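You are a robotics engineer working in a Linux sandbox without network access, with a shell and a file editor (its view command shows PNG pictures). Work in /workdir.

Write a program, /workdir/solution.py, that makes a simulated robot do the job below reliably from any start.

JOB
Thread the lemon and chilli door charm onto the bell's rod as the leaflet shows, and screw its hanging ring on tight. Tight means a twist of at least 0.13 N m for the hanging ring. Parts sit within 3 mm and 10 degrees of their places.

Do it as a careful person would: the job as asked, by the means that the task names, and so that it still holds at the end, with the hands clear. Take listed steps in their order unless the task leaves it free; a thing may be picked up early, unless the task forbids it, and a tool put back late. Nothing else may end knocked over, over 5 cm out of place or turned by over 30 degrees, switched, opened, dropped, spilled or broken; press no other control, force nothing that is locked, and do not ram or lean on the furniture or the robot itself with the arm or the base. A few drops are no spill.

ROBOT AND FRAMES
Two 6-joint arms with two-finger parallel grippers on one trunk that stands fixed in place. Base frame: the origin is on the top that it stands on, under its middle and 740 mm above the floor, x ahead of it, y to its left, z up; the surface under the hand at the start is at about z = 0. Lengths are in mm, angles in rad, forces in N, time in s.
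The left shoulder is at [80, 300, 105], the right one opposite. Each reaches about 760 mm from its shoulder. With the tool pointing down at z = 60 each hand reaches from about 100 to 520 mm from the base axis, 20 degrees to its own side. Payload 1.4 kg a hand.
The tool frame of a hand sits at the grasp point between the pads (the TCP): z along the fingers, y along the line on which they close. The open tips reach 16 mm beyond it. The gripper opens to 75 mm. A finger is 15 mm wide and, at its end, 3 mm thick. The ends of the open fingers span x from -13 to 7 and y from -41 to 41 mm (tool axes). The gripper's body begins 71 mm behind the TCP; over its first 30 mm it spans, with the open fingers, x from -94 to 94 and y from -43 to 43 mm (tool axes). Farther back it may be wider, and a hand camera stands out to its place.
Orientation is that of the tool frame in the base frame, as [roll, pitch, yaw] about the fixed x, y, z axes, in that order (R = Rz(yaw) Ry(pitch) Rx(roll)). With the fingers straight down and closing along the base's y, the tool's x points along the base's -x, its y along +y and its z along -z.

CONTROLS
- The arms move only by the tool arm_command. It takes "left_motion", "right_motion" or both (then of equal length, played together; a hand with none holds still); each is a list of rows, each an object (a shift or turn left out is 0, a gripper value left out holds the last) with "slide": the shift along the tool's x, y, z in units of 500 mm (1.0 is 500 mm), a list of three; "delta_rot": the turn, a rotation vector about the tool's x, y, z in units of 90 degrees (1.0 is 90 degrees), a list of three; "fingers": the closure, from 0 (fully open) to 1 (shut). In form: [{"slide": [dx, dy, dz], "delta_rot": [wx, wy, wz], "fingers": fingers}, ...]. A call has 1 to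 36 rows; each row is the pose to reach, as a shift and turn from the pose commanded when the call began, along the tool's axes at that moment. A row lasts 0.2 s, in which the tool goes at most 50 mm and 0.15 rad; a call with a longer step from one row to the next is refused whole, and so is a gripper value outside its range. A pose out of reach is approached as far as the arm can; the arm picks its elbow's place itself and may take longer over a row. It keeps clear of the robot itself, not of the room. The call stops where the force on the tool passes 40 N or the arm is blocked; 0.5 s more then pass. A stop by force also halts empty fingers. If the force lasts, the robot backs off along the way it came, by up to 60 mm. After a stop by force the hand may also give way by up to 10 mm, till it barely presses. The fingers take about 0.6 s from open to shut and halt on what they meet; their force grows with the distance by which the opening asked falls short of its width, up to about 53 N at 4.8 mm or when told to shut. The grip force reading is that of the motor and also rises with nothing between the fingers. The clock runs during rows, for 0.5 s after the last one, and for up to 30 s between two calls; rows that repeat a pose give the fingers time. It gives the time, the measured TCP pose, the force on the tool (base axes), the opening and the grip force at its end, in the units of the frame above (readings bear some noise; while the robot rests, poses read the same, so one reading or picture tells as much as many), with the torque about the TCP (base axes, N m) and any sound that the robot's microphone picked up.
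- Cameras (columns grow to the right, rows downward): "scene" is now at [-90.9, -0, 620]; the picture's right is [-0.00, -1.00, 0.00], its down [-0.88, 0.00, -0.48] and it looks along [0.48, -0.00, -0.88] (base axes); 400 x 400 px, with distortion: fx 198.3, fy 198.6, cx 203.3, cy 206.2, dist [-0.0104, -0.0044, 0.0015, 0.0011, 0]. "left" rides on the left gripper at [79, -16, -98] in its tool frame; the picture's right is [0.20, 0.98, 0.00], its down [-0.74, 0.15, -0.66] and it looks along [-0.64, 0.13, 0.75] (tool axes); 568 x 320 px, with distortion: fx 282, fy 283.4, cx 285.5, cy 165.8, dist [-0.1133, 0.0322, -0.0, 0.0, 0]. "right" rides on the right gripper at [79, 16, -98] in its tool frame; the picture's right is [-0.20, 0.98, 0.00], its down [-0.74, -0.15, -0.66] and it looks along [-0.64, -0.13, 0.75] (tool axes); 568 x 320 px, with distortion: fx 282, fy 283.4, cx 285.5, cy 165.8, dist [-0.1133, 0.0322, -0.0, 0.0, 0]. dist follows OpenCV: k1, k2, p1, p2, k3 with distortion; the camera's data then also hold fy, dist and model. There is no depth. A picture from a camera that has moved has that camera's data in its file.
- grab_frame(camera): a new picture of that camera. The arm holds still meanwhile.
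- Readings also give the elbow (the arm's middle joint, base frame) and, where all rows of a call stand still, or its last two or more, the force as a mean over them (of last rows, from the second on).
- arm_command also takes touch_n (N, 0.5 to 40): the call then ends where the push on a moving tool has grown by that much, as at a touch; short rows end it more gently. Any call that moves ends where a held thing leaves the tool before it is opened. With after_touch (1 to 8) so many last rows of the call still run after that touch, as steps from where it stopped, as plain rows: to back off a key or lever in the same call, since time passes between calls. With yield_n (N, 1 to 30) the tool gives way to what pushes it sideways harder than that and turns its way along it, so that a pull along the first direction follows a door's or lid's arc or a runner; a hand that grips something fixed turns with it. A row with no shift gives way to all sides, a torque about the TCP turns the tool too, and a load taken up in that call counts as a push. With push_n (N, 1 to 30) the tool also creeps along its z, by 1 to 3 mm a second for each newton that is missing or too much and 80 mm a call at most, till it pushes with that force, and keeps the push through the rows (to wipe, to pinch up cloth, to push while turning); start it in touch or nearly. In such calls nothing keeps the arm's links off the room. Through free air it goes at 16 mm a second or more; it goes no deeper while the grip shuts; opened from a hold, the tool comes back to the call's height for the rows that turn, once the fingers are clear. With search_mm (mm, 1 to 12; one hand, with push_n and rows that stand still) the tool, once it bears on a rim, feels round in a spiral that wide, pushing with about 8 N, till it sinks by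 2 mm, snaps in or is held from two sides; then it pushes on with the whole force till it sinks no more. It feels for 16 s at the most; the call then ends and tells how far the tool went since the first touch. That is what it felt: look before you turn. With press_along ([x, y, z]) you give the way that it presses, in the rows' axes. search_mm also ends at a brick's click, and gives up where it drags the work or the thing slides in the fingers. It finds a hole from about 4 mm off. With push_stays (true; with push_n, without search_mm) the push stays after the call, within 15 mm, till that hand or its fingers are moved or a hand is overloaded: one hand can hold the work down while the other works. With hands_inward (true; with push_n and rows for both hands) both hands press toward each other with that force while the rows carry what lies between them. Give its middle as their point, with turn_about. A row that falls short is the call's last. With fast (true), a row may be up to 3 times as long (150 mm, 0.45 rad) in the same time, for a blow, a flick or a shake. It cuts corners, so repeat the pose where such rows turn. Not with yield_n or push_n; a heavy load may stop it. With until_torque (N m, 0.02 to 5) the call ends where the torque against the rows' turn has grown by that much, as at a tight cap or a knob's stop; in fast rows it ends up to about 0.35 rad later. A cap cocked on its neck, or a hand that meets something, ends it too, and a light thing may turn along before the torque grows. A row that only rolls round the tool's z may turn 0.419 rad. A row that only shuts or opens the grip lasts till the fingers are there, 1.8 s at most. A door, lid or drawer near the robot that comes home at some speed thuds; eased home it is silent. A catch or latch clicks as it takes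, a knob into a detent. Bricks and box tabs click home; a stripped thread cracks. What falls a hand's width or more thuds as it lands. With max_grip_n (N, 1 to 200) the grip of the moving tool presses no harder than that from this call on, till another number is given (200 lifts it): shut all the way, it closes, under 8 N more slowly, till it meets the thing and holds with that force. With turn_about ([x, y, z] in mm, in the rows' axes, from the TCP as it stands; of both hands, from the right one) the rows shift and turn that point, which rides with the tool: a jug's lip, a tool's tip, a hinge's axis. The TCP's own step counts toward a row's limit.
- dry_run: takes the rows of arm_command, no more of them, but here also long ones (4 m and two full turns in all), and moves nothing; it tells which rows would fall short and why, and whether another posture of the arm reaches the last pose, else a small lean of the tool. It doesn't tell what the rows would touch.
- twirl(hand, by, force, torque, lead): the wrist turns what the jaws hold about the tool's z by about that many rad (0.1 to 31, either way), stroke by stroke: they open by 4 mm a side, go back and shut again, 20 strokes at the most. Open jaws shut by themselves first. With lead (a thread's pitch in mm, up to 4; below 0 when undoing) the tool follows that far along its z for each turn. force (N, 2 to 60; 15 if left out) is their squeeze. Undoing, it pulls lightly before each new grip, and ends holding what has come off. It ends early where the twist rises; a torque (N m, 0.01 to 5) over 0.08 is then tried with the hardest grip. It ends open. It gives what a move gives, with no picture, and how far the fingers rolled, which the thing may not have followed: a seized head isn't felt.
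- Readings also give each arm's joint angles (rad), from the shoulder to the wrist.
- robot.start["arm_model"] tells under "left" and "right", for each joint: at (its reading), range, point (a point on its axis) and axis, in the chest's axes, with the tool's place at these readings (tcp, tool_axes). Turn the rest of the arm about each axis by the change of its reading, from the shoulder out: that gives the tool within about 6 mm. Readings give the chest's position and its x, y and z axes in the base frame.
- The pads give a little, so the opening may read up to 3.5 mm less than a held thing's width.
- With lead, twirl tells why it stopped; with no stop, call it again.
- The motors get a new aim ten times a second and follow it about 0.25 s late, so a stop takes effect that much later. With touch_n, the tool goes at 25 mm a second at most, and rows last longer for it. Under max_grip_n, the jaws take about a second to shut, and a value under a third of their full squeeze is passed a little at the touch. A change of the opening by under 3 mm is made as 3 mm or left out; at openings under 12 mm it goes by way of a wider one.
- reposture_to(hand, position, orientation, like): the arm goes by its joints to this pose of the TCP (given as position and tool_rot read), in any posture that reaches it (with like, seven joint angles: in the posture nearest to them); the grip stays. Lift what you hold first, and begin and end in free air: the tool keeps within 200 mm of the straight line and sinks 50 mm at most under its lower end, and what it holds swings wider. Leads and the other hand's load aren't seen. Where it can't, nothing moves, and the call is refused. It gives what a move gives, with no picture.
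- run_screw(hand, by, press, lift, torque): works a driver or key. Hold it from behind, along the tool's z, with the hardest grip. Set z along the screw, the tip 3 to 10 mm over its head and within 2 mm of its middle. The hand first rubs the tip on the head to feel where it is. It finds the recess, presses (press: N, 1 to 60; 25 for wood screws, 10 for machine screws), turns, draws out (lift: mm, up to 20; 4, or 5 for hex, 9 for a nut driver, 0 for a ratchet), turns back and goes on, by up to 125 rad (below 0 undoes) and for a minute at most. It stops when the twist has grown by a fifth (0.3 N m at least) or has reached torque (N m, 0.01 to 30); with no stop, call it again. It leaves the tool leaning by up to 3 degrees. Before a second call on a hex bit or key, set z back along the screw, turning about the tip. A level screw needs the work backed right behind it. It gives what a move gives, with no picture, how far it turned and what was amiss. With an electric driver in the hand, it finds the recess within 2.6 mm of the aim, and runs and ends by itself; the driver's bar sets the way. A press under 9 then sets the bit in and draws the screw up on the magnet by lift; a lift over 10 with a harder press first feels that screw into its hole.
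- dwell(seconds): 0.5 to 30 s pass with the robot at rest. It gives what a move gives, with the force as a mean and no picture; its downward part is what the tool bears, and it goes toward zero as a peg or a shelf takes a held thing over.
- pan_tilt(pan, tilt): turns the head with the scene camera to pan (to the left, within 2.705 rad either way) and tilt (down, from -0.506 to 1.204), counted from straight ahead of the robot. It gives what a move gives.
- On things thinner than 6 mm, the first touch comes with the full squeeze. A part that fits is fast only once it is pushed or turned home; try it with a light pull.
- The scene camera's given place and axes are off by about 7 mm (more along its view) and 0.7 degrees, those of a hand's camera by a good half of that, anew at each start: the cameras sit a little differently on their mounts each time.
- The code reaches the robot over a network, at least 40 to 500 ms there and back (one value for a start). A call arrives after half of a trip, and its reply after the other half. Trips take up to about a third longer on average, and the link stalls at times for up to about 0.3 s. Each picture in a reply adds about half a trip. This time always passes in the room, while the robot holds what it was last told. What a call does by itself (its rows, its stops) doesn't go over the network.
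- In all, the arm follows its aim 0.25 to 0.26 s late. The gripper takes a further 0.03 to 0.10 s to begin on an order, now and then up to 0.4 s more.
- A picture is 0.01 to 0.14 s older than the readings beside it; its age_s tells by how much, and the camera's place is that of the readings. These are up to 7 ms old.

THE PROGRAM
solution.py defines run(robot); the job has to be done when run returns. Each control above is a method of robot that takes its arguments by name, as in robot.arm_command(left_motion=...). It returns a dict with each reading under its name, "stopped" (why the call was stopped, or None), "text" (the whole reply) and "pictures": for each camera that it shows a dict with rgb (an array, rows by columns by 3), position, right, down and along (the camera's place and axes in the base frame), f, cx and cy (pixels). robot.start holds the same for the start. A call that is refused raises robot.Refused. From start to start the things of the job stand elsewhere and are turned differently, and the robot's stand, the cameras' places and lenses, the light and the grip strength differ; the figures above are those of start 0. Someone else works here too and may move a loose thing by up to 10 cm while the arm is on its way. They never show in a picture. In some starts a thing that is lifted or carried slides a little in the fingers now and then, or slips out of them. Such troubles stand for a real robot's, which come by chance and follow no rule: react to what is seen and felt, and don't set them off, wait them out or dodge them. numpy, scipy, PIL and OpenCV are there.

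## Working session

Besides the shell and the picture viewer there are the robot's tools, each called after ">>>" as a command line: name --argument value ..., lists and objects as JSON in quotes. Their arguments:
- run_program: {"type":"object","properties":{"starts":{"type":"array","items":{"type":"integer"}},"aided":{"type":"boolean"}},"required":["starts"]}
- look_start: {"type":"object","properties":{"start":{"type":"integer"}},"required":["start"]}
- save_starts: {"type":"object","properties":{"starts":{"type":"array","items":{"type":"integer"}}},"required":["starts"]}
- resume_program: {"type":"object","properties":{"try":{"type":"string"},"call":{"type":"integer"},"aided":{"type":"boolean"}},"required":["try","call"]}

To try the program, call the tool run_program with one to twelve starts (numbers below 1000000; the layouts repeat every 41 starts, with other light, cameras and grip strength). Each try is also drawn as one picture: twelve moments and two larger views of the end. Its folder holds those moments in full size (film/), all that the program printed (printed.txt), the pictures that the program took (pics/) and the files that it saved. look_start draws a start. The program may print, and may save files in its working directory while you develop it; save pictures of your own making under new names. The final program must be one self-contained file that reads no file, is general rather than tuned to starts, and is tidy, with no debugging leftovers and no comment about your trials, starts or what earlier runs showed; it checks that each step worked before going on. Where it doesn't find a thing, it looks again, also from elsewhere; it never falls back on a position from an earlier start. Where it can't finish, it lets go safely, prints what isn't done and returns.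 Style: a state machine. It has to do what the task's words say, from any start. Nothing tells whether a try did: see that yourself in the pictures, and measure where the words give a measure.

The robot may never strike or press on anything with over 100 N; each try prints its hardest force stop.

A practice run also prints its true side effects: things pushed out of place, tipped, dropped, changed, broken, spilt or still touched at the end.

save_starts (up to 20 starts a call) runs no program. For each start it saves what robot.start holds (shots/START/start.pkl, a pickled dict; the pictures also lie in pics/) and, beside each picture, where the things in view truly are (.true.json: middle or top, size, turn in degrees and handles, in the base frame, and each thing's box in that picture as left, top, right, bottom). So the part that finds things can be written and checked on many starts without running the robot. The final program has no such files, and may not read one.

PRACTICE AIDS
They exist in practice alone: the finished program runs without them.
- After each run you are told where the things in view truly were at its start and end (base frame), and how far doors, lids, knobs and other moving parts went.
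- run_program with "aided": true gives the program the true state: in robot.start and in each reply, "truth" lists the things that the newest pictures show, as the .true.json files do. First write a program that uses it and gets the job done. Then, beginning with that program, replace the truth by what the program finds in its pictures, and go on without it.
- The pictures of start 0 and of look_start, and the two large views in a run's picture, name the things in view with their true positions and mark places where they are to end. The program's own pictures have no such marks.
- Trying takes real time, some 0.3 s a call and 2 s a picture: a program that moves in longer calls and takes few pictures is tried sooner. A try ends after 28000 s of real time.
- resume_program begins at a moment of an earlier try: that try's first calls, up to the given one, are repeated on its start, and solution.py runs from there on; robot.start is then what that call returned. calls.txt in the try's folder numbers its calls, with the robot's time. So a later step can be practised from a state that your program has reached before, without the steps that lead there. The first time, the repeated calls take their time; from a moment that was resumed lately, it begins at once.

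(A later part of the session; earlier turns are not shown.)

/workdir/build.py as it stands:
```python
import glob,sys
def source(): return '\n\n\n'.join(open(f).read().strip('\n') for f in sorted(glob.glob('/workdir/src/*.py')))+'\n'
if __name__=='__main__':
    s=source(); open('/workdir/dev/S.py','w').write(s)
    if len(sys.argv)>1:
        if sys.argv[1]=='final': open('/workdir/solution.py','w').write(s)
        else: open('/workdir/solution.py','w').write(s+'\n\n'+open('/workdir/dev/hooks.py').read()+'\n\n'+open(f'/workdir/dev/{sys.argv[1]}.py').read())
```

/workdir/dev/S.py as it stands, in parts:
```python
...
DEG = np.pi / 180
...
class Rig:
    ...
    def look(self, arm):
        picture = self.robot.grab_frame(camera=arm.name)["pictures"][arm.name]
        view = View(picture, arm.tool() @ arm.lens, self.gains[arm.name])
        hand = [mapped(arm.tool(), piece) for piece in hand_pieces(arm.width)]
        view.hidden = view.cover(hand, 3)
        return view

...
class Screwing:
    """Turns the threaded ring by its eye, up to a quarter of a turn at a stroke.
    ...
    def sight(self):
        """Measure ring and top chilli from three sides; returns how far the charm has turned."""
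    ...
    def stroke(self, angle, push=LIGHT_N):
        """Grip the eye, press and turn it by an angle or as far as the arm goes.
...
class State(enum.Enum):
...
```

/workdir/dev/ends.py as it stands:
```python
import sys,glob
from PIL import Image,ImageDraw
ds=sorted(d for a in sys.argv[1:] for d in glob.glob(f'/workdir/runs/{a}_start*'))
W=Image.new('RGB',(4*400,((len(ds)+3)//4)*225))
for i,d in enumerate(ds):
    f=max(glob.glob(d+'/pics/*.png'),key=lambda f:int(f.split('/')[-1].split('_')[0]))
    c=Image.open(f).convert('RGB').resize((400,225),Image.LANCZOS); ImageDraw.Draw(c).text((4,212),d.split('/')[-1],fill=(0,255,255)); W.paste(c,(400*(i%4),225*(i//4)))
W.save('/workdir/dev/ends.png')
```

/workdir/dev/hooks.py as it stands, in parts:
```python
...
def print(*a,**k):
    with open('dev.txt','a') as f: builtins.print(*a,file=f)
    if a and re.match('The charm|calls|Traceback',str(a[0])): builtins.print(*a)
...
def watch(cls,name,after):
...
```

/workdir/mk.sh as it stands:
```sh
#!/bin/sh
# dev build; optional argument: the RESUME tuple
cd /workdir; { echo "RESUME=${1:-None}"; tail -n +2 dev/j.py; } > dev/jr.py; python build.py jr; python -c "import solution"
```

>>> run_program --starts '[660,661,662,704,664,665,666,667,669,670,671,672]'

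```text
start 660: the program ran to its end; ended at 1468 s after 694 calls; force stops 0; side effects: none; picture: runs/076_start660/film.png
truly, at the start (base frame, mm): coal bead middle [374.0, 258.0, 18.0], turned -134.0 degrees; resin lemon middle [244.0, 307.0, 35.0], turned 73.0 degrees; resin chilli middle [242.0, -158.0, 11.0], turned -84.0 degrees; resin chilli middle [371.0, -159.0, 11.0], turned -95.0 degrees; resin chilli middle [281.0, -161.0, 11.0], turned 86.0 degrees; resin chilli middle [328.0, -159.0, 11.0], turned -86.0 degrees; resin chilli middle [410.0, -161.0, 11.0], turned 94.0 degrees; hanging ring middle [241.0, 229.0, 9.0], turned -169.0 degrees; lemon board middle [322.0, 263.0, 12.0], turned -73.0 degrees; chilli tray middle [326.0, -160.0, 6.0], turned -90.0 degrees; charm leaflet middle [564.0, 99.0, 133.0], turned -90.0 degrees; bell rod middle [286.0, 40.0, 114.0], turned -90.0 degrees; threading block middle [286.0, 40.0, 14.0], turned -90.0 degrees
truly, at the end (base frame, mm): coal bead middle [287.0, 41.0, 68.0], turned -122.0 degrees; resin lemon middle [287.0, 41.0, 101.0], turned 69.0 degrees; resin chilli middle [290.0, 38.0, 161.0], turned -77.0 degrees; resin chilli middle [285.0, 44.0, 175.0], turned 95.0 degrees; resin chilli middle [288.0, 37.0, 189.0], turned -100.0 degrees; resin chilli middle [286.0, 45.0, 147.0], turned 78.0 degrees; resin chilli middle [289.0, 37.0, 133.0], turned -91.0 degrees; hanging ring middle [287.0, 40.0, 217.0], turned -97.0 degrees; lemon board middle [322.0, 263.0, 12.0], turned -73.0 degrees; chilli tray middle [326.0, -160.0, 6.0], turned -90.0 degrees
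The charm is threaded and its ring is tight.

start 661: the program ran to its end; ended at 1647 s after 689 calls; force stops 0; side effects: none; picture: runs/076_start661/film.png
truly, at the start (base frame, mm): coal bead middle [246.0, 227.0, 18.0], turned 173.0 degrees; resin lemon middle [230.0, 484.0, 22.0], turned 169.0 degrees; resin chilli middle [192.0, -108.0, 11.0], turned -84.0 degrees; resin chilli middle [321.0, -109.0, 11.0], turned -95.0 degrees; resin chilli middle [123.0, -204.0, 7.0], turned -104.0 degrees; resin chilli middle [278.0, -109.0, 11.0], turned -86.0 degrees; resin chilli middle [360.0, -111.0, 11.0], turned 94.0 degrees; hanging ring middle [177.0, 245.0, 13.0], turned 62.0 degrees; lemon board middle [257.0, 289.0, 12.0], turned -95.0 degrees; chilli tray middle [276.0, -110.0, 6.0], turned -90.0 degrees; bell rod middle [236.0, 90.0, 114.0], turned -90.0 degrees; threading block middle [236.0, 90.0, 14.0], turned -90.0 degrees; charm leaflet middle [548.0, 39.0, 133.0], turned -89.0 degrees
truly, at the end (base frame, mm): coal bead middle [237.0, 91.0, 68.0], turned 66.0 degrees; resin lemon middle [237.0, 90.0, 101.0], turned 1.0 degrees; resin chilli middle [240.0, 88.0, 161.0], turned -74.0 degrees; resin chilli middle [235.0, 94.0, 175.0], turned 98.0 degrees; resin chilli middle [239.0, 87.0, 133.0], turned -87.0 degrees; resin chilli middle [236.0, 94.0, 147.0], turned 81.0 degrees; resin chilli middle [238.0, 87.0, 189.0], turned -101.0 degrees; hanging ring middle [237.0, 91.0, 217.0], turned -95.0 degrees; lemon board middle [257.0, 289.0, 12.0], turned -95.0 degrees; chilli tray middle [277.0, -110.0, 6.0], turned -90.0 degrees; bell rod middle [237.0, 91.0, 114.0], turned -90.0 degrees; threading block middle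 [236.0, 90.0, 14.0], turned -90.0 degrees
PICK: the coal bead is not where it lay
PICK: the left arm was stopped: stopped in row 7 (left hand): the held thing left the tool; the commanded pose is now the measured one
FIND: the hanging ring could not be measured
The charm is threaded and its ring is tight.

start 662: the program ran to its end; ended at 1539 s after 694 calls; force stops 0; side effects: none; picture: runs/076_start662/film.png
truly, at the start (base frame, mm): coal bead middle [250.0, 366.0, 18.0], turned 94.0 degrees; resin lemon middle [420.0, 298.0, 22.0], turned -55.0 degrees; resin chilli middle [284.0, -213.0, 7.0], turned -10.0 degrees; resin chilli middle [370.0, -109.0, 11.0], turned -95.0 degrees; resin chilli middle [281.0, -111.0, 11.0], turned 86.0 degrees; resin chilli middle [328.0, -109.0, 11.0], turned -86.0 degrees; resin chilli middle [410.0, -111.0, 11.0], turned 94.0 degrees; hanging ring middle [346.0, 198.0, 10.0], turned 110.0 degrees; lemon board middle [296.0, 290.0, 12.0], turned -90.0 degrees; chilli tray middle [326.0, -110.0, 6.0], turned -90.0 degrees; charm leaflet middle [567.0, 119.0, 133.0], turned -88.0 degrees; bell rod middle [286.0, 90.0, 114.0], turned -90.0 degrees; threading block middle [286.0, 90.0, 14.0], turned -90.0 degrees
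truly, at the end (base frame, mm): coal bead middle [286.0, 90.0, 68.0], turned 102.0 degrees; resin lemon middle [286.0, 90.0, 101.0], turned 30.0 degrees; resin chilli middle [289.0, 87.0, 161.0], turned -74.0 degrees; resin chilli middle [284.0, 94.0, 175.0], turned 98.0 degrees; resin chilli middle [289.0, 86.0, 133.0], turned -88.0 degrees; resin chilli middle [285.0, 94.0, 147.0], turned 82.0 degrees; resin chilli middle [288.0, 86.0, 189.0], turned -98.0 degrees; hanging ring middle [287.0, 90.0, 217.0], turned -89.0 degrees; lemon board middle [296.0, 290.0, 12.0], turned -90.0 degrees; bell rod middle [287.0, 90.0, 114.0], turned -86.0 degrees; chilli tray middle [326.0, -110.0, 6.0], turned -90.0 degrees; threading block middle [286.0, 90.0, 14.0], turned -90.0 degrees
The charm is threaded and its ring is tight.

start 704: the program ran to its end; ended at 1732 s after 735 calls; force stops 0; side effects: none; picture: runs/076_start704/film.png
truly, at the start (base frame, mm): coal bead middle [264.0, 326.0, 18.0], turned 103.0 degrees; resin lemon middle [292.0, 421.0, 35.0], turned 61.0 degrees; resin chilli middle [242.0, -58.0, 11.0], turned -84.0 degrees; resin chilli middle [371.0, -59.0, 11.0], turned -95.0 degrees; resin chilli middle [281.0, -61.0, 11.0], turned 86.0 degrees; resin chilli middle [328.0, -59.0, 11.0], turned -86.0 degrees; resin chilli middle [410.0, -61.0, 11.0], turned 94.0 degrees; hanging ring middle [213.0, 300.0, 13.0], turned -50.0 degrees; lemon board middle [296.0, 340.0, 12.0], turned -90.0 degrees; bell rod middle [286.0, 140.0, 114.0], turned -90.0 degrees; threading block middle [286.0, 140.0, 14.0], turned -90.0 degrees; charm leaflet middle [566.0, 79.0, 133.0], turned -90.0 degrees; chilli tray middle [326.0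, -60.0, 6.0], turned -90.0 degrees
truly, at the end (base frame, mm): coal bead middle [287.0, 140.0, 68.0], turned -5.0 degrees; resin lemon middle [288.0, 140.0, 101.0], turned -75.0 degrees; resin chilli middle [289.0, 137.0, 133.0], turned -88.0 degrees; resin chilli middle [285.0, 144.0, 175.0], turned 98.0 degrees; resin chilli middle [290.0, 137.0, 161.0], turned -74.0 degrees; resin chilli middle [286.0, 144.0, 147.0], turned 81.0 degrees; resin chilli middle [288.0, 136.0, 189.0], turned -100.0 degrees; hanging ring middle [287.0, 140.0, 217.0], turned 90.0 degrees; lemon board middle [296.0, 340.0, 12.0], turned -90.0 degrees; bell rod middle [287.0, 140.0, 114.0], turned -89.0 degrees; threading block middle [286.0, 140.0, 14.0], turned -90.0 degrees
PICK: the fingers did not close on the green chilli
FIND: the red chilli could not be measured
The charm is threaded and its ring is tight.

start 664: the program ran to its end; ended at 1506 s after 687 calls; force stops 0; side effects: none; picture: runs/076_start664/film.png
truly, at the start (base frame, mm): resin chilli middle [194.0, -180.0, 11.0], turned -71.0 degrees; resin chilli middle [319.0, -151.0, 11.0], turned -82.0 degrees; resin chilli middle [233.0, -174.0, 11.0], turned 99.0 degrees; resin chilli middle [278.0, -161.0, 11.0], turned -73.0 degrees; resin chilli middle [358.0, -145.0, 11.0], turned 107.0 degrees; hanging ring middle [265.0, 246.0, 16.0], turned -35.0 degrees; lemon board middle [265.0, 242.0, 12.0], turned -98.0 degrees; chilli tray middle [276.0, -163.0, 6.0], turned -77.0 degrees; charm leaflet middle [542.0, 46.0, 133.0], turned -90.0 degrees; bell rod middle [236.0, 40.0, 114.0], turned -90.0 degrees; threading block middle [236.0, 40.0, 14.0], turned -90.0 degrees
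truly, at the end (base frame, mm): resin lemon middle [237.0, 41.0, 101.0], turned -21.0 degrees; resin chilli middle [239.0, 37.0, 189.0], turned -100.0 degrees; resin chilli middle [236.0, 44.0, 175.0], turned 95.0 degrees; resin chilli middle [239.0, 37.0, 133.0], turned -91.0 degrees; resin chilli middle [237.0, 45.0, 147.0], turned 78.0 degrees; resin chilli middle [240.0, 37.0, 161.0], turned -77.0 degrees; hanging ring middle [237.0, 41.0, 217.0], turned -91.0 degrees; lemon board middle [265.0, 242.0, 12.0], turned -98.0 degrees; chilli tray middle [277.0, -162.0, 6.0], turned -77.0 degrees
FIND: the lemon could not be measured
FIND: the lemon could not be measured
FIND: the lemon could not be measured
FIND: the lemon could not be measured
The charm is threaded and its ring is tight.

start 665: the program ran to its end; ended at 1402 s after 664 calls; force stops 0; side effects: none; picture: runs/076_start665/film.png
truly, at the start (base frame, mm): coal bead middle [309.0, 218.0, 18.0], turned 63.0 degrees; resin lemon middle [349.0, 298.0, 35.0], turned -137.0 degrees; resin chilli middle [242.0, -158.0, 11.0], turned -84.0 degrees; resin chilli middle [371.0, -159.0, 11.0], turned -95.0 degrees; resin chilli middle [177.0, -135.0, 7.0], turned 72.0 degrees; resin chilli middle [328.0, -159.0, 11.0], turned -86.0 degrees; resin chilli middle [410.0, -161.0, 11.0], turned 94.0 degrees; hanging ring middle [205.0, 186.0, 8.0], turned 6.0 degrees; lemon board middle [292.0, 231.0, 12.0], turned -88.0 degrees; chilli tray middle [326.0, -160.0, 6.0], turned -90.0 degrees; bell rod middle [286.0, 40.0, 114.0], turned -90.0 degrees; threading block middle [286.0, 40.0, 14.0], turned -90.0 degrees; charm leaflet middle [605.0, -66.0, 133.0], turned -89.0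 degrees
truly, at the end (base frame, mm): coal bead middle [287.0, 39.0, 68.0], turned 95.0 degrees; resin lemon middle [288.0, 40.0, 101.0], turned 117.0 degrees; resin chilli middle [290.0, 37.0, 161.0], turned -75.0 degrees; resin chilli middle [285.0, 44.0, 175.0], turned 96.0 degrees; resin chilli middle [288.0, 36.0, 189.0], turned -100.0 degrees; resin chilli middle [286.0, 44.0, 147.0], turned 81.0 degrees; resin chilli middle [290.0, 37.0, 133.0], turned -88.0 degrees; hanging ring middle [287.0, 40.0, 217.0], turned 91.0 degrees; lemon board middle [292.0, 231.0, 12.0], turned -88.0 degrees; chilli tray middle [326.0, -160.0, 6.0], turned -90.0 degrees
The charm is threaded and its ring is tight.

start 666: the program ran to its end; ended at 1556 s after 648 calls; force stops 0; side effects: none; picture: runs/076_start666/film.png
truly, at the start (base frame, mm): coal bead middle [229.0, 249.0, 18.0], turned 174.0 degrees; resin lemon middle [228.0, 185.0, 35.0], turned -57.0 degrees; resin chilli middle [192.0, -208.0, 11.0], turned -84.0 degrees; resin chilli middle [321.0, -209.0, 11.0], turned -95.0 degrees; resin chilli middle [231.0, -211.0, 11.0], turned 86.0 degrees; resin chilli middle [278.0, -209.0, 11.0], turned -86.0 degrees; resin chilli middle [360.0, -211.0, 11.0], turned 94.0 degrees; hanging ring middle [190.0, 96.0, 11.0], turned 129.0 degrees; chilli tray middle [276.0, -210.0, 6.0], turned -90.0 degrees; lemon board middle [246.0, 190.0, 12.0], turned -90.0 degrees; charm leaflet middle [547.0, 90.0, 133.0], turned -93.0 degrees; bell rod middle [236.0, -10.0, 114.0], turned -90.0 degrees; threading block middle [236.0, -10.0, 14.0], turned -90.0 degrees
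truly, at the end (base frame, mm): coal bead middle [236.0, -11.0, 68.0], turned -168.0 degrees; resin lemon middle [236.0, -11.0, 101.0], turned -136.0 degrees; resin chilli middle [239.0, -15.0, 161.0], turned -75.0 degrees; resin chilli middle [234.0, -8.0, 175.0], turned 96.0 degrees; resin chilli middle [238.0, -15.0, 133.0], turned -88.0 degrees; resin chilli middle [235.0, -7.0, 147.0], turned 80.0 degrees; resin chilli middle [237.0, -16.0, 189.0], turned -99.0 degrees; hanging ring middle [236.0, -11.0, 217.0], turned -91.0 degrees; lemon board middle [246.0, 190.0, 12.0], turned -90.0 degrees; chilli tray middle [277.0, -210.0, 6.0], turned -90.0 degrees
PICK: the green chilli is not where it lay
The charm is threaded and its ring is tight.

start 667: the program ran to its end; ended at 1565 s after 687 calls; force stops 0; side effects: none; picture: runs/076_start667/film.png
truly, at the start (base frame, mm): coal bead middle [306.0, 294.0, 18.0], turned -174.0 degrees; resin lemon middle [296.0, 373.0, 35.0], turned 40.0 degrees; resin chilli middle [192.0, -108.0, 11.0], turned -84.0 degrees; resin chilli middle [321.0, -109.0, 11.0], turned -95.0 degrees; resin chilli middle [131.0, -166.0, 7.0], turned -74.0 degrees; resin chilli middle [278.0, -109.0, 11.0], turned -86.0 degrees; resin chilli middle [360.0, -111.0, 11.0], turned 94.0 degrees; hanging ring middle [177.0, 198.0, 8.0], turned -90.0 degrees; lemon board middle [249.0, 294.0, 12.0], turned -89.0 degrees; chilli tray middle [276.0, -110.0, 6.0], turned -90.0 degrees; bell rod middle [236.0, 90.0, 114.0], turned -90.0 degrees; threading block middle [236.0, 90.0, 14.0], turned -90.0 degrees; charm leaflet middle [542.0, -4.0, 133.0], turned -86.0 degrees
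truly, at the end (base frame, mm): coal bead middle [237.0, 90.0, 68.0], turned 68.0 degrees; resin lemon middle [237.0, 91.0, 101.0], turned -107.0 degrees; resin chilli middle [239.0, 87.0, 133.0], turned -90.0 degrees; resin chilli middle [235.0, 94.0, 175.0], turned 97.0 degrees; resin chilli middle [240.0, 87.0, 161.0], turned -75.0 degrees; resin chilli middle [236.0, 95.0, 147.0], turned 80.0 degrees; resin chilli middle [239.0, 86.0, 189.0], turned -101.0 degrees; hanging ring middle [237.0, 90.0, 217.0], turned -88.0 degrees; lemon board middle [249.0, 294.0, 12.0], turned -89.0 degrees; chilli tray middle [276.0, -110.0, 6.0], turned -90.0 degrees; bell rod middle [237.0, 90.0, 114.0], turned -90.0 degrees; threading block middle [236.0, 90.0, 14.0], turned -90.0 degrees
The charm is threaded and its ring is tight.

start 669: the program ran to its end; ended at 1445 s after 622 calls; force stops 0; side effects: none; picture: runs/076_start669/film.png
truly, at the start (base frame, mm): coal bead middle [385.0, 175.0, 10.0], turned -152.0 degrees; resin lemon middle [287.0, 266.0, 35.0], turned 99.0 degrees; resin chilli middle [262.0, -248.0, 12.0], turned -111.0 degrees; resin chilli middle [371.0, -209.0, 11.0], turned -95.0 degrees; resin chilli middle [175.0, -247.0, 7.0], turned 108.0 degrees; resin chilli middle [328.0, -209.0, 11.0], turned -86.0 degrees; resin chilli middle [410.0, -211.0, 11.0], turned 94.0 degrees; hanging ring middle [235.0, 142.0, 16.0], turned -103.0 degrees; chilli tray middle [326.0, -210.0, 6.0], turned -90.0 degrees; lemon board middle [292.0, 203.0, 12.0], turned -86.0 degrees; bell rod middle [286.0, -10.0, 114.0], turned -90.0 degrees; charm leaflet middle [575.0, -28.0, 133.0], turned -93.0 degrees; threading block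 middle [286.0, -10.0, 14.0], turned -90.0 degrees
truly, at the end (base frame, mm): resin lemon middle [287.0, -9.0, 101.0], turned 17.0 degrees; resin chilli middle [288.0, -13.0, 133.0], turned -94.0 degrees; resin chilli middle [285.0, -6.0, 175.0], turned 93.0 degrees; resin chilli middle [289.0, -12.0, 161.0], turned -79.0 degrees; resin chilli middle [286.0, -6.0, 147.0], turned 77.0 degrees; resin chilli middle [288.0, -13.0, 189.0], turned -102.0 degrees; hanging ring middle [286.0, -9.0, 217.0], turned 24.0 degrees; chilli tray middle [326.0, -210.0, 6.0], turned -90.0 degrees; lemon board middle [292.0, 203.0, 12.0], turned -86.0 degrees
The charm is threaded and its ring is tight.

start 670: the program ran to its end; ended at 1701 s after 690 calls; force stops 0; side effects: none; picture: runs/076_start670/film.png
truly, at the start (base frame, mm): coal bead middle [222.0, 335.0, 11.0], turned -179.0 degrees; resin lemon middle [488.0, 296.0, 22.0], turned -65.0 degrees; resin chilli middle [242.0, -158.0, 11.0], turned -84.0 degrees; resin chilli middle [371.0, -159.0, 11.0], turned -95.0 degrees; resin chilli middle [281.0, -161.0, 11.0], turned 86.0 degrees; resin chilli middle [328.0, -159.0, 11.0], turned -86.0 degrees; resin chilli middle [410.0, -161.0, 11.0], turned 94.0 degrees; hanging ring middle [333.0, 325.0, 12.0], turned -11.0 degrees; lemon board middle [299.0, 237.0, 12.0], turned -89.0 degrees; chilli tray middle [326.0, -160.0, 6.0], turned -90.0 degrees; bell rod middle [286.0, 40.0, 114.0], turned -90.0 degrees; threading block middle [286.0, 40.0, 14.0], turned -90.0 degrees; charm leaflet middle [594.0, 68.0, 133.0], turned -85.0 degrees
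truly, at the end (base frame, mm): coal bead middle [287.0, 40.0, 68.0], turned 19.0 degrees; resin lemon middle [287.0, 40.0, 101.0], turned -63.0 degrees; resin chilli middle [289.0, 36.0, 133.0], turned -93.0 degrees; resin chilli middle [286.0, 44.0, 147.0], turned 77.0 degrees; resin chilli middle [290.0, 37.0, 161.0], turned -78.0 degrees; resin chilli middle [285.0, 43.0, 175.0], turned 94.0 degrees; resin chilli middle [288.0, 36.0, 189.0], turned -100.0 degrees; hanging ring middle [287.0, 40.0, 217.0], turned -102.0 degrees; lemon board middle [299.0, 237.0, 12.0], turned -89.0 degrees; chilli tray middle [326.0, -160.0, 6.0], turned -90.0 degrees
LINE_UP: a straight move is out of the right arm's reach
The charm is threaded and its ring is tight.

start 671: the program ran to its end; ended at 1502 s after 704 calls; force stops 0; side effects: none; picture: runs/076_start671/film.png
truly, at the start (base frame, mm): coal bead middle [239.0, 316.0, 18.0], turned 88.0 degrees; resin lemon middle [414.0, 352.0, 22.0], turned -97.0 degrees; resin chilli middle [192.0, -108.0, 11.0], turned -84.0 degrees; resin chilli middle [321.0, -109.0, 11.0], turned -95.0 degrees; resin chilli middle [231.0, -111.0, 11.0], turned 86.0 degrees; resin chilli middle [278.0, -109.0, 11.0], turned -86.0 degrees; resin chilli middle [360.0, -111.0, 11.0], turned 94.0 degrees; hanging ring middle [149.0, 306.0, 14.0], turned -124.0 degrees; lemon board middle [236.0, 284.0, 12.0], turned -78.0 degrees; chilli tray middle [276.0, -110.0, 6.0], turned -90.0 degrees; bell rod middle [236.0, 90.0, 114.0], turned -90.0 degrees; threading block middle [236.0, 90.0, 14.0], turned -90.0 degrees; charm leaflet middle [536.0, -29.0, 133.0], turned -94.0 degrees
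truly, at the end (base frame, mm): resin lemon middle [237.0, 91.0, 101.0], turned -177.0 degrees; resin chilli middle [240.0, 88.0, 161.0], turned -74.0 degrees; resin chilli middle [236.0, 94.0, 147.0], turned 81.0 degrees; resin chilli middle [239.0, 87.0, 133.0], turned -89.0 degrees; resin chilli middle [234.0, 94.0, 175.0], turned 98.0 degrees; resin chilli middle [238.0, 87.0, 189.0], turned -99.0 degrees; hanging ring middle [237.0, 90.0, 217.0], turned -88.0 degrees; lemon board middle [236.0, 284.0, 12.0], turned -78.0 degrees; bell rod middle [237.0, 90.0, 114.0], turned -90.0 degrees; chilli tray middle [276.0, -110.0, 6.0], turned -90.0 degrees; threading block middle [236.0, 90.0, 14.0], turned -90.0 degrees
FIND: the hanging ring could not be measured
The charm is threaded and its ring is tight.

start 672: the program ran to its end; ended at 1614 s after 684 calls; force stops 0; side effects: none; picture: runs/076_start672/film.png
truly, at the start (base frame, mm): resin lemon middle [365.0, 337.0, 35.0], turned 86.0 degrees; resin chilli middle [185.0, -68.0, 7.0], turned -74.0 degrees; resin chilli middle [369.0, -41.0, 11.0], turned -91.0 degrees; resin chilli middle [281.0, -49.0, 11.0], turned 90.0 degrees; resin chilli middle [327.0, -43.0, 11.0], turned -82.0 degrees; resin chilli middle [409.0, -41.0, 11.0], turned 98.0 degrees; hanging ring middle [211.0, 272.0, 12.0], turned -13.0 degrees; lemon board middle [300.0, 342.0, 12.0], turned -100.0 degrees; bell rod middle [286.0, 140.0, 114.0], turned -90.0 degrees; threading block middle [286.0, 140.0, 14.0], turned -90.0 degrees; charm leaflet middle [575.0, 137.0, 133.0], turned -90.0 degrees; chilli tray middle [325.0, -45.0, 6.0], turned -86.0 degrees
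truly, at the end (base frame, mm): coal bead middle [287.0, 140.0, 68.0], turned 57.0 degrees; resin lemon middle [287.0, 140.0, 101.0], turned 64.0 degrees; resin chilli middle [288.0, 136.0, 189.0], turned -100.0 degrees; resin chilli middle [286.0, 144.0, 147.0], turned 78.0 degrees; resin chilli middle [290.0, 137.0, 161.0], turned -78.0 degrees; resin chilli middle [285.0, 143.0, 175.0], turned 95.0 degrees; resin chilli middle [289.0, 136.0, 133.0], turned -92.0 degrees; hanging ring middle [287.0, 141.0, 217.0], turned -39.0 degrees; lemon board middle [300.0, 342.0, 12.0], turned -100.0 degrees; bell rod middle [287.0, 141.0, 114.0], turned -93.0 degrees; threading block middle [286.0, 140.0, 14.0], turned -90.0 degrees
PICK: the coal bead is not where it lay
The charm is threaded and its ring is tight.
```

```bash
cd /workdir; python dev/ends.py 076; grep -n "def pushing" -A14 solution.py; grep -n "STIFF" solution.py | head
```

```text
279:    def pushing(self, q, point, force):
280-        """The command under which the soft arm, held at q, exerts a force at a point."""
281-        links = self.true_links(q)
282-        lever = point - turned(axes(links), self.point) - place(links)
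283-        torque = dot(turned(axes(links), self.axis), np.cross(lever, force[..., None, :])) / 1000
284-        return q + torque / self.STIFFNESS
285-
286-
287-def camera_pose(picture):
288-    return pose_from_axes([picture[k] for k in ("right", "down", "along")], picture["position"])
289-
290-
291-# ------------------------------------------------------------------------------ colours
292-# Each function tells from 0 to 1 how well white-balanced pixels match a material.
293-
174:    STIFFNESS = np.array([80.0, 80, 80, 10, 10, 10])             # N m for a rad of lag
284:        return q + torque / self.STIFFNESS
```

View /workdir/dev/ends.png

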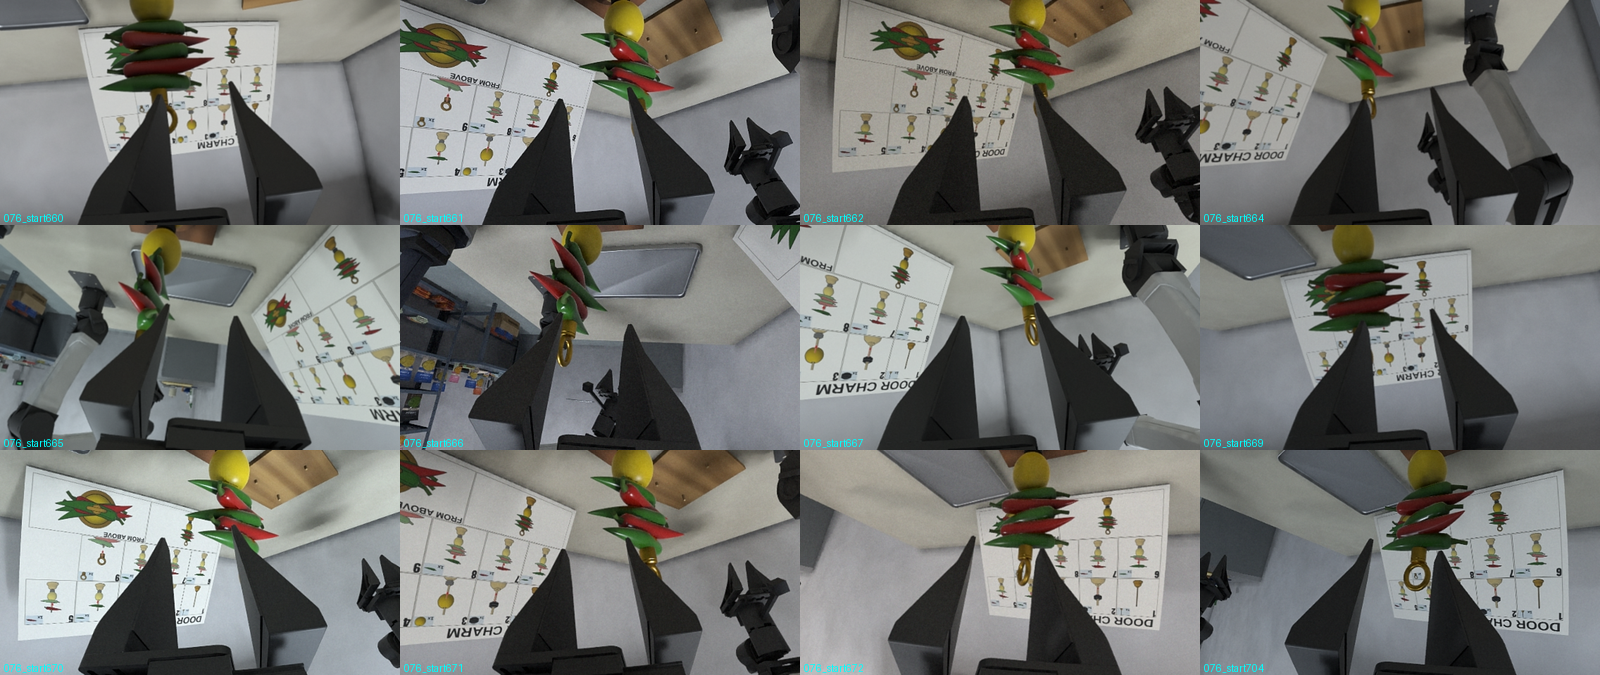

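```bash
cd /workdir && cat > dev/x.py <<'E'
def _exp():
    s=job.screwing=Screwing(job.rig); s.sight()
    for pull in (-1.5,-3,-4.5):
        tw,turn=s.stroke(45*DEG,pull)
        if abs(turn)<15*DEG: break
    s.stroke(45*DEG,pull)
    s.stroke(45*DEG,0.5)
    return State.DONE
job.straighten=_exp
def _lift(s,r,*a):
    s.rig.look(s.arm); print('      in hand',np.round(a[1],1),s.rig.robot.ths('hanging ring','bell rod'),[c['centre'][2] for c in s.rig.robot.th('resin chilli')],s.arm.force)
watch(Screwing,'sweep',_lift)
E
./mk.sh "('068_start594',417,417)"
```

```text
(no output)
```

>>> resume_program --try "068_start594" --call 417 --aided true

```text
start 594: the program ran to its end; ended at 1709 s after 363 calls; force stops 0; side effects: none; picture: runs/077_start594/film.png
truly, at the start (base frame, mm): resin lemon middle [348.0, 326.0, 35.0], turned -137.0 degrees; resin chilli middle [246.0, -83.0, 11.0], turned 86.0 degrees; resin chilli middle [371.0, -59.0, 11.0], turned -95.0 degrees; resin chilli middle [170.0, -95.0, 7.0], turned -112.0 degrees; resin chilli middle [328.0, -59.0, 11.0], turned -86.0 degrees; resin chilli middle [410.0, -61.0, 11.0], turned 94.0 degrees; hanging ring middle [285.0, 426.0, 9.0], turned 124.0 degrees; lemon board middle [281.0, 328.0, 12.0], turned -87.0 degrees; bell rod middle [286.0, 140.0, 114.0], turned -90.0 degrees; threading block middle [286.0, 140.0, 14.0], turned -90.0 degrees; charm leaflet middle [572.0, 162.0, 133.0], turned -88.0 degrees; chilli tray middle [326.0, -60.0, 6.0], turned -90.0 degrees
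truly, at the end (base frame, mm): resin lemon middle [286.0, 140.0, 101.0], turned -1.0 degrees; resin chilli middle [282.0, 139.0, 161.0], turned 173.0 degrees; resin chilli middle [290.0, 141.0, 175.0], turned -16.0 degrees; resin chilli middle [282.0, 140.0, 133.0], turned 157.0 degrees; resin chilli middle [290.0, 140.0, 147.0], turned -33.0 degrees; resin chilli middle [281.0, 141.0, 189.0], turned 150.0 degrees; hanging ring middle [286.0, 141.0, 221.0], turned -73.0 degrees; bell rod middle [286.0, 141.0, 114.0], turned 156.0 degrees; threading block middle [286.0, 140.0, 14.0], turned -90.0 degrees; lemon board middle [281.0, 328.0, 12.0], turned -87.0 degrees; chilli tray middle [327.0, -60.0, 6.0], turned -90.0 degrees; charm leaflet middle [572.0, 162.0, 133.0], turned -88.0 degrees
calls 363 t 1708.6 real 858 cpu 37
```

```bash
cd /workdir && cp solution_final17.py solution.py; cut -c1-200 runs/077_start594/dev.txt
```

```text
   ring 200.2 gap 3.0 yaw 59 xy [289.5 138.3] chilli -94 turn 0 [0.85, 0.52] | 199.0 59.0 0 [-95, 98, -74, 81, -89] -90.0
      in hand [ 0.  -1.5] ring [285.0, 137.0, 221.0] y60.0 t1 | rod [286.0, 138.0, 114.0] y-91.0 t1 [161.0, 175.0, 133.0, 147.0, 189.0] [-0.8 -1.5 -2.1]
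      in hand [-1.5 -1.5] ring [285.0, 138.0, 221.0] y104.0 t0 | rod [285.0, 139.0, 114.0] y-48.0 t1 [161.0, 175.0, 133.0, 147.0, 189.0] [-7.7 -6.3 -7.5]
      in hand [-1.5  0. ] ring [285.0, 138.0, 221.0] y104.0 t0 | rod [285.0, 139.0, 114.0] y-48.0 t0 [161.0, 175.0, 133.0, 147.0, 189.0] [-3.4 -2.  -2. ]
   ring 199.7 gap 3.5 yaw -77 xy [287.9 138.8] chilli -52 turn 42 [0.89, 0.64] | 199.0 104.0 0 [-53, 140, -32, 123, -47] -48.0
   = stroke [ 0.79 -1.5 ] twist -0.15 w ['az-4', 4.6, 4.6, 4.6] 
      in hand [ 0 -3] ring [286.0, 139.0, 221.0] y104.0 t0 | rod [286.0, 139.0, 114.0] y-48.0 t0 [161.0, 175.0, 133.0, 147.0, 189.0] [ 0.5  1.4 -0.1]
      in hand [-3 -3] ring [286.0, 142.0, 221.0] y149.0 t0 | rod [286.0, 141.0, 114.0] y-3.0 t0 [161.0, 175.0, 133.0, 147.0, 189.0] [ 1.4  4.7 -0.2]
      in hand [-3  0] ring [285.0, 140.0, 226.0] y149.0 t1 | rod [286.0, 141.0, 114.0] y-3.0 t0 [161.0, 175.0, 133.0, 147.0, 189.0] [1.9 4.8 4.2]
   ring 199.9 gap 3.5 yaw -33 xy [289. 140.] chilli -8 turn 44 [0.92, 0.53] | 199.0 148.0 0 [-8, -175, 13, 168, -2] -3.0
   = stroke [ 0.79 -3.  ] twist -0.1 w ['az-49', 28.0, 28.0, 28.0] 
      in hand [ 0.  -4.5] ring [291.0, 150.0, 240.0] y148.0 t3 | rod [286.0, 141.0, 114.0] y-3.0 t0 [161.0, 175.0, 133.0, 147.0, 189.0] [ 1.1  0.6 -2.7]
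      in hand [-4.5 -4.5] ring [284.0, 149.0, 249.0] y-166.0 t5 | rod [286.0, 141.0, 114.0] y-3.0 t0 [161.0, 175.0, 133.0, 147.0, 189.0] [-2.5 -1.1 -0.2]
      in hand [-4.5  0. ] ring [285.0, 143.0, 229.0] y-167.0 t1 | rod [286.0, 141.0, 114.0] y-3.0 t0 [161.0, 175.0, 133.0, 147.0, 189.0] [0.7 0.6 1.4]
   HEARD 466 ['heard: thud']
   ring 199.9 gap 3.5 yaw -33 xy [289. 140.] chilli -8 turn None [0.53, 0.04] | -6.0 -122.0 100 [-8, -175, 14, 168, -2] -3.0
   = stroke [ 0.79 -4.5 ] twist None w ['az-6', 28.0, 28.0, 28.0] 
STRAIGHTEN: the hanging ring does not show at the rod's top
 1103 #473 recover [2s cpu 0] 
 1125 #481 check FAILED 
CHECK: the hanging ring is not on the rod
 1125 #481 recover [0s cpu 0] 
 1166 #496 find [40s cpu 7] hangi [128. 381.   7.] err [0.8 4.1 0.5] tilt 100/100 yaw 0 0.94 left az-21 t6 r-18 w15+16
 1185 #502 pick [20s cpu 0] 
 1185 #503 check_grasp [0s cpu 0] w 13.2 hangi [125. 394.  68.] err [1.  3.2 1. ] tilt 102/101 yaw -3
 1202 #509 lay_down [16s cpu 0] 
 1212 #513 find [10s cpu 2] hangi [130.  51.   6.] err [-2.   0.8 -0. ] tilt 100/100 yaw -1 0.94 right az137 t-0 r-0 w30+16
 1243 #523 pick [32s cpu 0] 
 1243 #524 check_grasp [0s cpu 0] w 28.4 hangi [133.  52.  66.] err [0.7 0.  4.6] tilt 100/100 yaw 180
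   sight 0.89 0.78 [139.  51.] [19. 17.] miss [ 2.2 -1.1  6.8] lean [0.5 0.6] tip [287.7 141.5 208. ]
   sight 0.93 0.73 [128.  57.] [18. 16.] miss [ 0.4 -0.4 10.3] lean [-0.4 -0.3] tip [287.2 141.5 208.2]
   sight 0.92 0.74 [128.  52.] [18. 16.] miss [-0.2 -0.   7.6] lean [-0.2  0.1] tip [287.1 141.5 208.4]
 1269 #538 line_up [26s cpu 1] az110 t100 r1 depth 17
 1275 #542 thread [6s cpu 0] 
 1291 #547 check [16s cpu 1] hangi [288. 140. 220.] err [ 1.1 -0.5 -0.7] tilt 0/0 yaw 0 0.97 z 205.7 yaw -73.8 rod [287.0, 141.0, 114.0] y-3.0 t0
   ring 200.2 gap 3.2 yaw 15 xy [289.3 140. ] chilli -7 turn 1 [0.89, 0.52] | 199.0 -164.0 0 [-8, -175, 14, 168, -2] -3.0
      in hand [ 0.  -1.5] ring [287.0, 141.0, 221.0] y-165.0 t0 | rod [287.0, 141.0, 114.0] y-3.0 t0 [161.0, 175.0, 133.0, 147.0, 189.0] [1.1 5.4 1.6]
      in hand [-1.5 -1.5] ring [286.0, 142.0, 221.0] y-120.0 t1 | rod [287.0, 141.0, 114.0] y41.0 t1 [161.0, 175.0, 133.0, 147.0, 189.0] [-1.4 -1.3 -1.1]
      in hand [-1.5  0. ] ring [287.0, 142.0, 221.0] y-120.0 t1 | rod [287.0, 141.0, 114.0] y41.0 t1 [161.0, 175.0, 133.0, 147.0, 189.0] [-1.7 -7.3 -4.4]
   ring 200.1 gap 3.5 yaw 59 xy [289.  139.3] chilli 38 turn 45 [0.88, 0.49] | 199.0 -120.0 0 [36, -131, 58, -148, 42] 41.0
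   = stroke [ 0.79 -1.5 ] twist -0.08 w ['az-48', 4.6, 4.6, 4.6] 
      in hand [ 0 -3] ring [284.0, 138.0, 221.0] y-120.0 t1 | rod [286.0, 139.0, 114.0] y41.0 t1 [161.0, 175.0, 133.0, 147.0, 189.0] [-1.5 -2.9 -5.4]
      in hand [-3 -3] ring [286.0, 142.0, 234.0] y-74.0 t9 | rod [285.0, 139.0, 114.0] y68.0 t0 [161.0, 175.0, 133.0, 147.0, 189.0] [5.5 5.  5.6]
      in hand [-3  0] ring [286.0, 138.0, 222.0] y-75.0 t7 | rod [286.0, 140.0, 114.0] y68.0 t0 [161.0, 175.0, 133.0, 147.0, 189.0] [-0.5 -0.9  2.6]
   ring 199.9 gap 3.3 yaw -75 xy [288.1 138.9] chilli 65 turn 27 [0.9, 0.55] | 199.0 -75.0 0 [63, -104, 84, -122, 69] 68.0
   = stroke [ 0.79 -3.  ] twist 0.05 w ['az-3', 4.6, 4.8, 4.8] 
      in hand [ 0.  -4.5] ring [289.0, 143.0, 244.0] y-76.0 t5 | rod [286.0, 140.0, 114.0] y68.0 t0 [161.0, 175.0, 133.0, 147.0, 189.0] [ 1.  10.5  6.8]
      in hand [-4.5 -4.5] ring [289.0, 150.0, 249.0] y-30.0 t5 | rod [286.0, 140.0, 114.0] y68.0 t0 [161.0, 175.0, 133.0, 147.0, 189.0] [-0.6 -0.6 -2.3]
      in hand [-4.5  0. ] ring [284.0, 139.0, 222.0] y-30.0 t0 | rod [286.0, 140.0, 114.0] y68.0 t0 [161.0, 175.0, 133.0, 147.0, 189.0] [3.7 6.1 5.2]
   ring 200.3 gap 3.5 yaw -30 xy [288.7 139. ] chilli 65 turn 0 [0.93, 0.57] | 199.0 -30.0 0 [63, -104, 84, -122, 69] 68.0
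   = stroke [ 0.79 -4.5 ] twist -0.05 w ['az-48', 28.0, 28.0, 28.0] 
      in hand [ 0.  -4.5] ring [292.0, 151.0, 250.0] y-30.0 t6 | rod [286.0, 140.0, 114.0] y68.0 t0 [161.0, 175.0, 133.0, 147.0, 189.0] [-0.1 -0.5 -0.8]
      in hand [-4.5 -4.5] ring [283.0, 149.0, 246.0] y16.0 t4 | rod [286.0, 140.0, 114.0] y68.0 t0 [161.0, 175.0, 133.0, 147.0, 189.0] [-6.2 -7.6 -6.6]
      in hand [-4.5  0. ] ring [284.0, 143.0, 229.0] y15.0 t0 | rod [287.0, 140.0, 114.0] y68.0 t0 [161.0, 175.0, 133.0, 147.0, 189.0] [-6.2 -6.2 -5.5]
   HEARD 609 ['heard: thud']
   ring 200.3 gap 3.5 yaw -30 xy [288.7 139. ] chilli 65 turn None [0.57, 0.06] | -10.0 67.0 77 [63, -104, 84, -122, 69] 68.0
   = stroke [ 0.79 -4.5 ] twist None w ['az-3', 28.0, 28.0, 28.0] 
STRAIGHTEN: the hanging ring does not show at the rod's top
 1381 #616 recover [2s cpu 0] 
 1392 #622 check FAILED 
CHECK: the hanging ring is not on the rod
 1392 #622 recover [0s cpu 0] 
 1420 #631 find [28s cpu 2] hangi [320. 215.  12.] err [-1.   2.1  0. ] tilt 79/77 yaw 4 0.79 left az96 t-11 r2 w42+10
 1431 #635 pick FAILED 
PICK: the fingers met something on their way to the hanging ring
 1434 #636 recover [2s cpu 0] 
 1473 #650 find [39s cpu 9] hangi [321. 212.  15.] err [ 0.2 -0.8  2.7] tilt 105/77 yaw 60 0.73 left az96 t-12 r2 w42+10
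 1500 #658 pick [27s cpu 0] 
 1500 #659 check_grasp [0s cpu 0] w 41.6 hangi [319. 223.  72.] err [-0.8  1.4  0.5] tilt 106/78 yaw -126
 1522 #665 lay_down [22s cpu 4] 
 1536 #670 find [14s cpu 1] hangi [142.  31.   6.] err [-1.3  0.9  0. ] tilt 100/100 yaw 0 0.94 right az-171 t5 r1 w30+16
 1568 #680 pick [32s cpu 0] 
 1568 #681 check_grasp [0s cpu 0] w 27.2 hangi [143.  33.  66.] err [-0.3  1.2  2.3] tilt 99/99 yaw -179
   sight 0.83 0.73 [101.  37.] [16. 13.] miss [0.8 0.9 6. ] lean [-4.1  0.1] tip [288.3 139.4 208.1]
   sight 0.89 0.80 [110.  35.] [20. 14.] miss [ 0.3 -0.9  7.5] lean [-0.7  0.8] tip [288.3 139.  208.3]
   sight 0.88 0.83 [110.  33.] [22. 14.] miss [ 1.8 -0.8 10.2] lean [-0.3 -0.3] tip [288.5 139.2 208.3]
   sight 0.92 0.92 [117.  39.] [24. 15.] miss [ 1.  -1.   9.1] lean [-0.8 -0. ] tip [288.1 140.  208.8]
   sight 0.93 0.91 [116.  36.] [24. 14.] miss [-0.3  0.6  6.3] lean [-0.   0.5] tip [288.2 139.4 208.8]
   sight 0.95 0.90 [118.  38.] [24. 14.] miss [-0.2  0.1  7.1] lean [0.1 0.4] tip [288.3 139.5 208.9]
 1604 #704 line_up [37s cpu 1] az28 t99 r21 depth 17
 1609 #708 thread [5s cpu 0] 
 1622 #712 check [13s cpu 0] hangi [289. 139. 220.] err [ 3.2 -0.6 -0.7] tilt 0/0 yaw 179 0.95 z 205.7 yaw 31.2 rod [287.0, 140.0, 114.0] y68.0 t0
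   ring 200.1 gap 3.1 yaw -58 xy [289.7 139.1] chilli 65 turn 0 [0.91, 0.53] | 199.0 122.0 0 [63, -104, 84, -122, 69] 68.0
      in hand [ 0.  -1.5] ring [287.0, 139.0, 221.0] y121.0 t0 | rod [287.0, 140.0, 114.0] y68.0 t0 [161.0, 175.0, 133.0, 147.0, 189.0] [ 0.  -1.8 -1.3]
      in hand [-1.5 -1.5] ring [287.0, 139.0, 221.0] y166.0 t0 | rod [286.0, 139.0, 114.0] y112.0 t0 [161.0, 175.0, 133.0, 147.0, 189.0] [-1.   0.2 -0.6]
      in hand [-1.5  0. ] ring [287.0, 139.0, 221.0] y166.0 t0 | rod [286.0, 139.0, 114.0] y112.0 t0 [161.0, 175.0, 133.0, 147.0, 189.0] [-1.9 -1.1 -0.3]
   ring 200.0 gap 3.5 yaw -15 xy [288.8 138.4] chilli 109 turn 44 [0.94, 0.61] | 199.0 166.0 0 [107, -60, 129, -77, 113] 112.0
   = stroke [ 0.79 -1.5 ] twist -0.08 w ['az-31', 28.0, 28.0, 28.0] 
      in hand [ 0 -3] ring [288.0, 139.0, 221.0] y166.0 t1 | rod [287.0, 139.0, 114.0] y112.0 t1 [161.0, 175.0, 133.0, 147.0, 189.0] [3.  2.7 0.3]
      in hand [-3 -3] ring [285.0, 144.0, 239.0] y-161.0 t2 | rod [286.0, 139.0, 114.0] y112.0 t0 [161.0, 175.0, 133.0, 147.0, 189.0] [2.1 4.6 3.2]
      in hand [-3  0] ring [286.0, 139.0, 223.0] y-161.0 t1 | rod [286.0, 139.0, 114.0] y112.0 t0 [161.0, 175.0, 133.0, 147.0, 189.0] [-8.1 -5.6 -6.8]
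   ring 200.3 gap 3.2 yaw 18 xy [288.8 138.2] chilli 108 turn -1 [0.88, 0.61] | 199.0 -161.0 0 [107, -60, 129, -77, 113] 112.0
   = stroke [ 0.79 -3.  ] twist -0.08 w ['az13', 28.0, 28.0, 28.0] 
      in hand [ 0 -3] ring [287.0, 140.0, 227.0] y-162.0 t1 | rod [286.0, 139.0, 114.0] y112.0 t0 [161.0, 175.0, 133.0, 147.0, 189.0] [1.9 8.5 3.8]
      in hand [-3 -3] ring [288.0, 145.0, 240.0] y-117.0 t4 | rod [286.0, 139.0, 114.0] y112.0 t0 [161.0, 175.0, 133.0, 147.0, 189.0] [-3.8 -6.9 -5.6]
      in hand [-3  0] ring [284.0, 138.0, 226.0] y-117.0 t1 | rod [285.0, 139.0, 114.0] y112.0 t0 [161.0, 175.0, 133.0, 147.0, 189.0] [-0.4 -1.2  0. ]
   ring 200.1 gap 3.4 yaw 62 xy [288.1 138. ] chilli 108 turn 0 [0.85, 0.61] | 199.0 -117.0 0 [107, -60, 129, -77, 114] 112.0
   = stroke [ 0.79 -3.  ] twist 0.04 w ['az-44', 4.6, 4.6, 4.6] 
      in hand [0.  0.5] ring [286.0, 139.0, 221.0] y-118.0 t0 | rod [286.0, 139.0, 114.0] y112.0 t0 [161.0, 175.0, 133.0, 147.0, 189.0] [-1.3 -6.3 -0.4]
      in hand [0.5 0.5] ring [285.0, 140.0, 221.0] y-73.0 t0 | rod [285.0, 140.0, 114.0] y156.0 t0 [161.0, 175.0, 133.0, 147.0, 189.0] [-8.  -6.6 -1.1]
      in hand [0.5 0. ] ring [285.0, 141.0, 221.0] y-73.0 t0 | rod [285.0, 141.0, 114.0] y156.0 t0 [161.0, 175.0, 133.0, 147.0, 189.0] [1.  2.5 0.3]
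   ring 200.0 gap 3.8 yaw -73 xy [288.1 139.6] chilli 151 turn 43 [0.9, 0.6] | 199.0 -73.0 0 [150, -16, 173, -33, 157] 156.0
   = stroke [0.79 0.5 ] twist -0.19 w ['az-1', 4.6, 4.6, 4.6] 
calls 363 t 1708.6 real 858 cpu 37
```

```bash
cd /workdir && rm dev/x.py && cmp solution.py solution_final17.py && echo same; for n in 673 674 675 676 677 678 712 745 750 698 701 686; do ls -d runs/*_start$n shots/$n 2>/dev/null; done
```

```text
same
```

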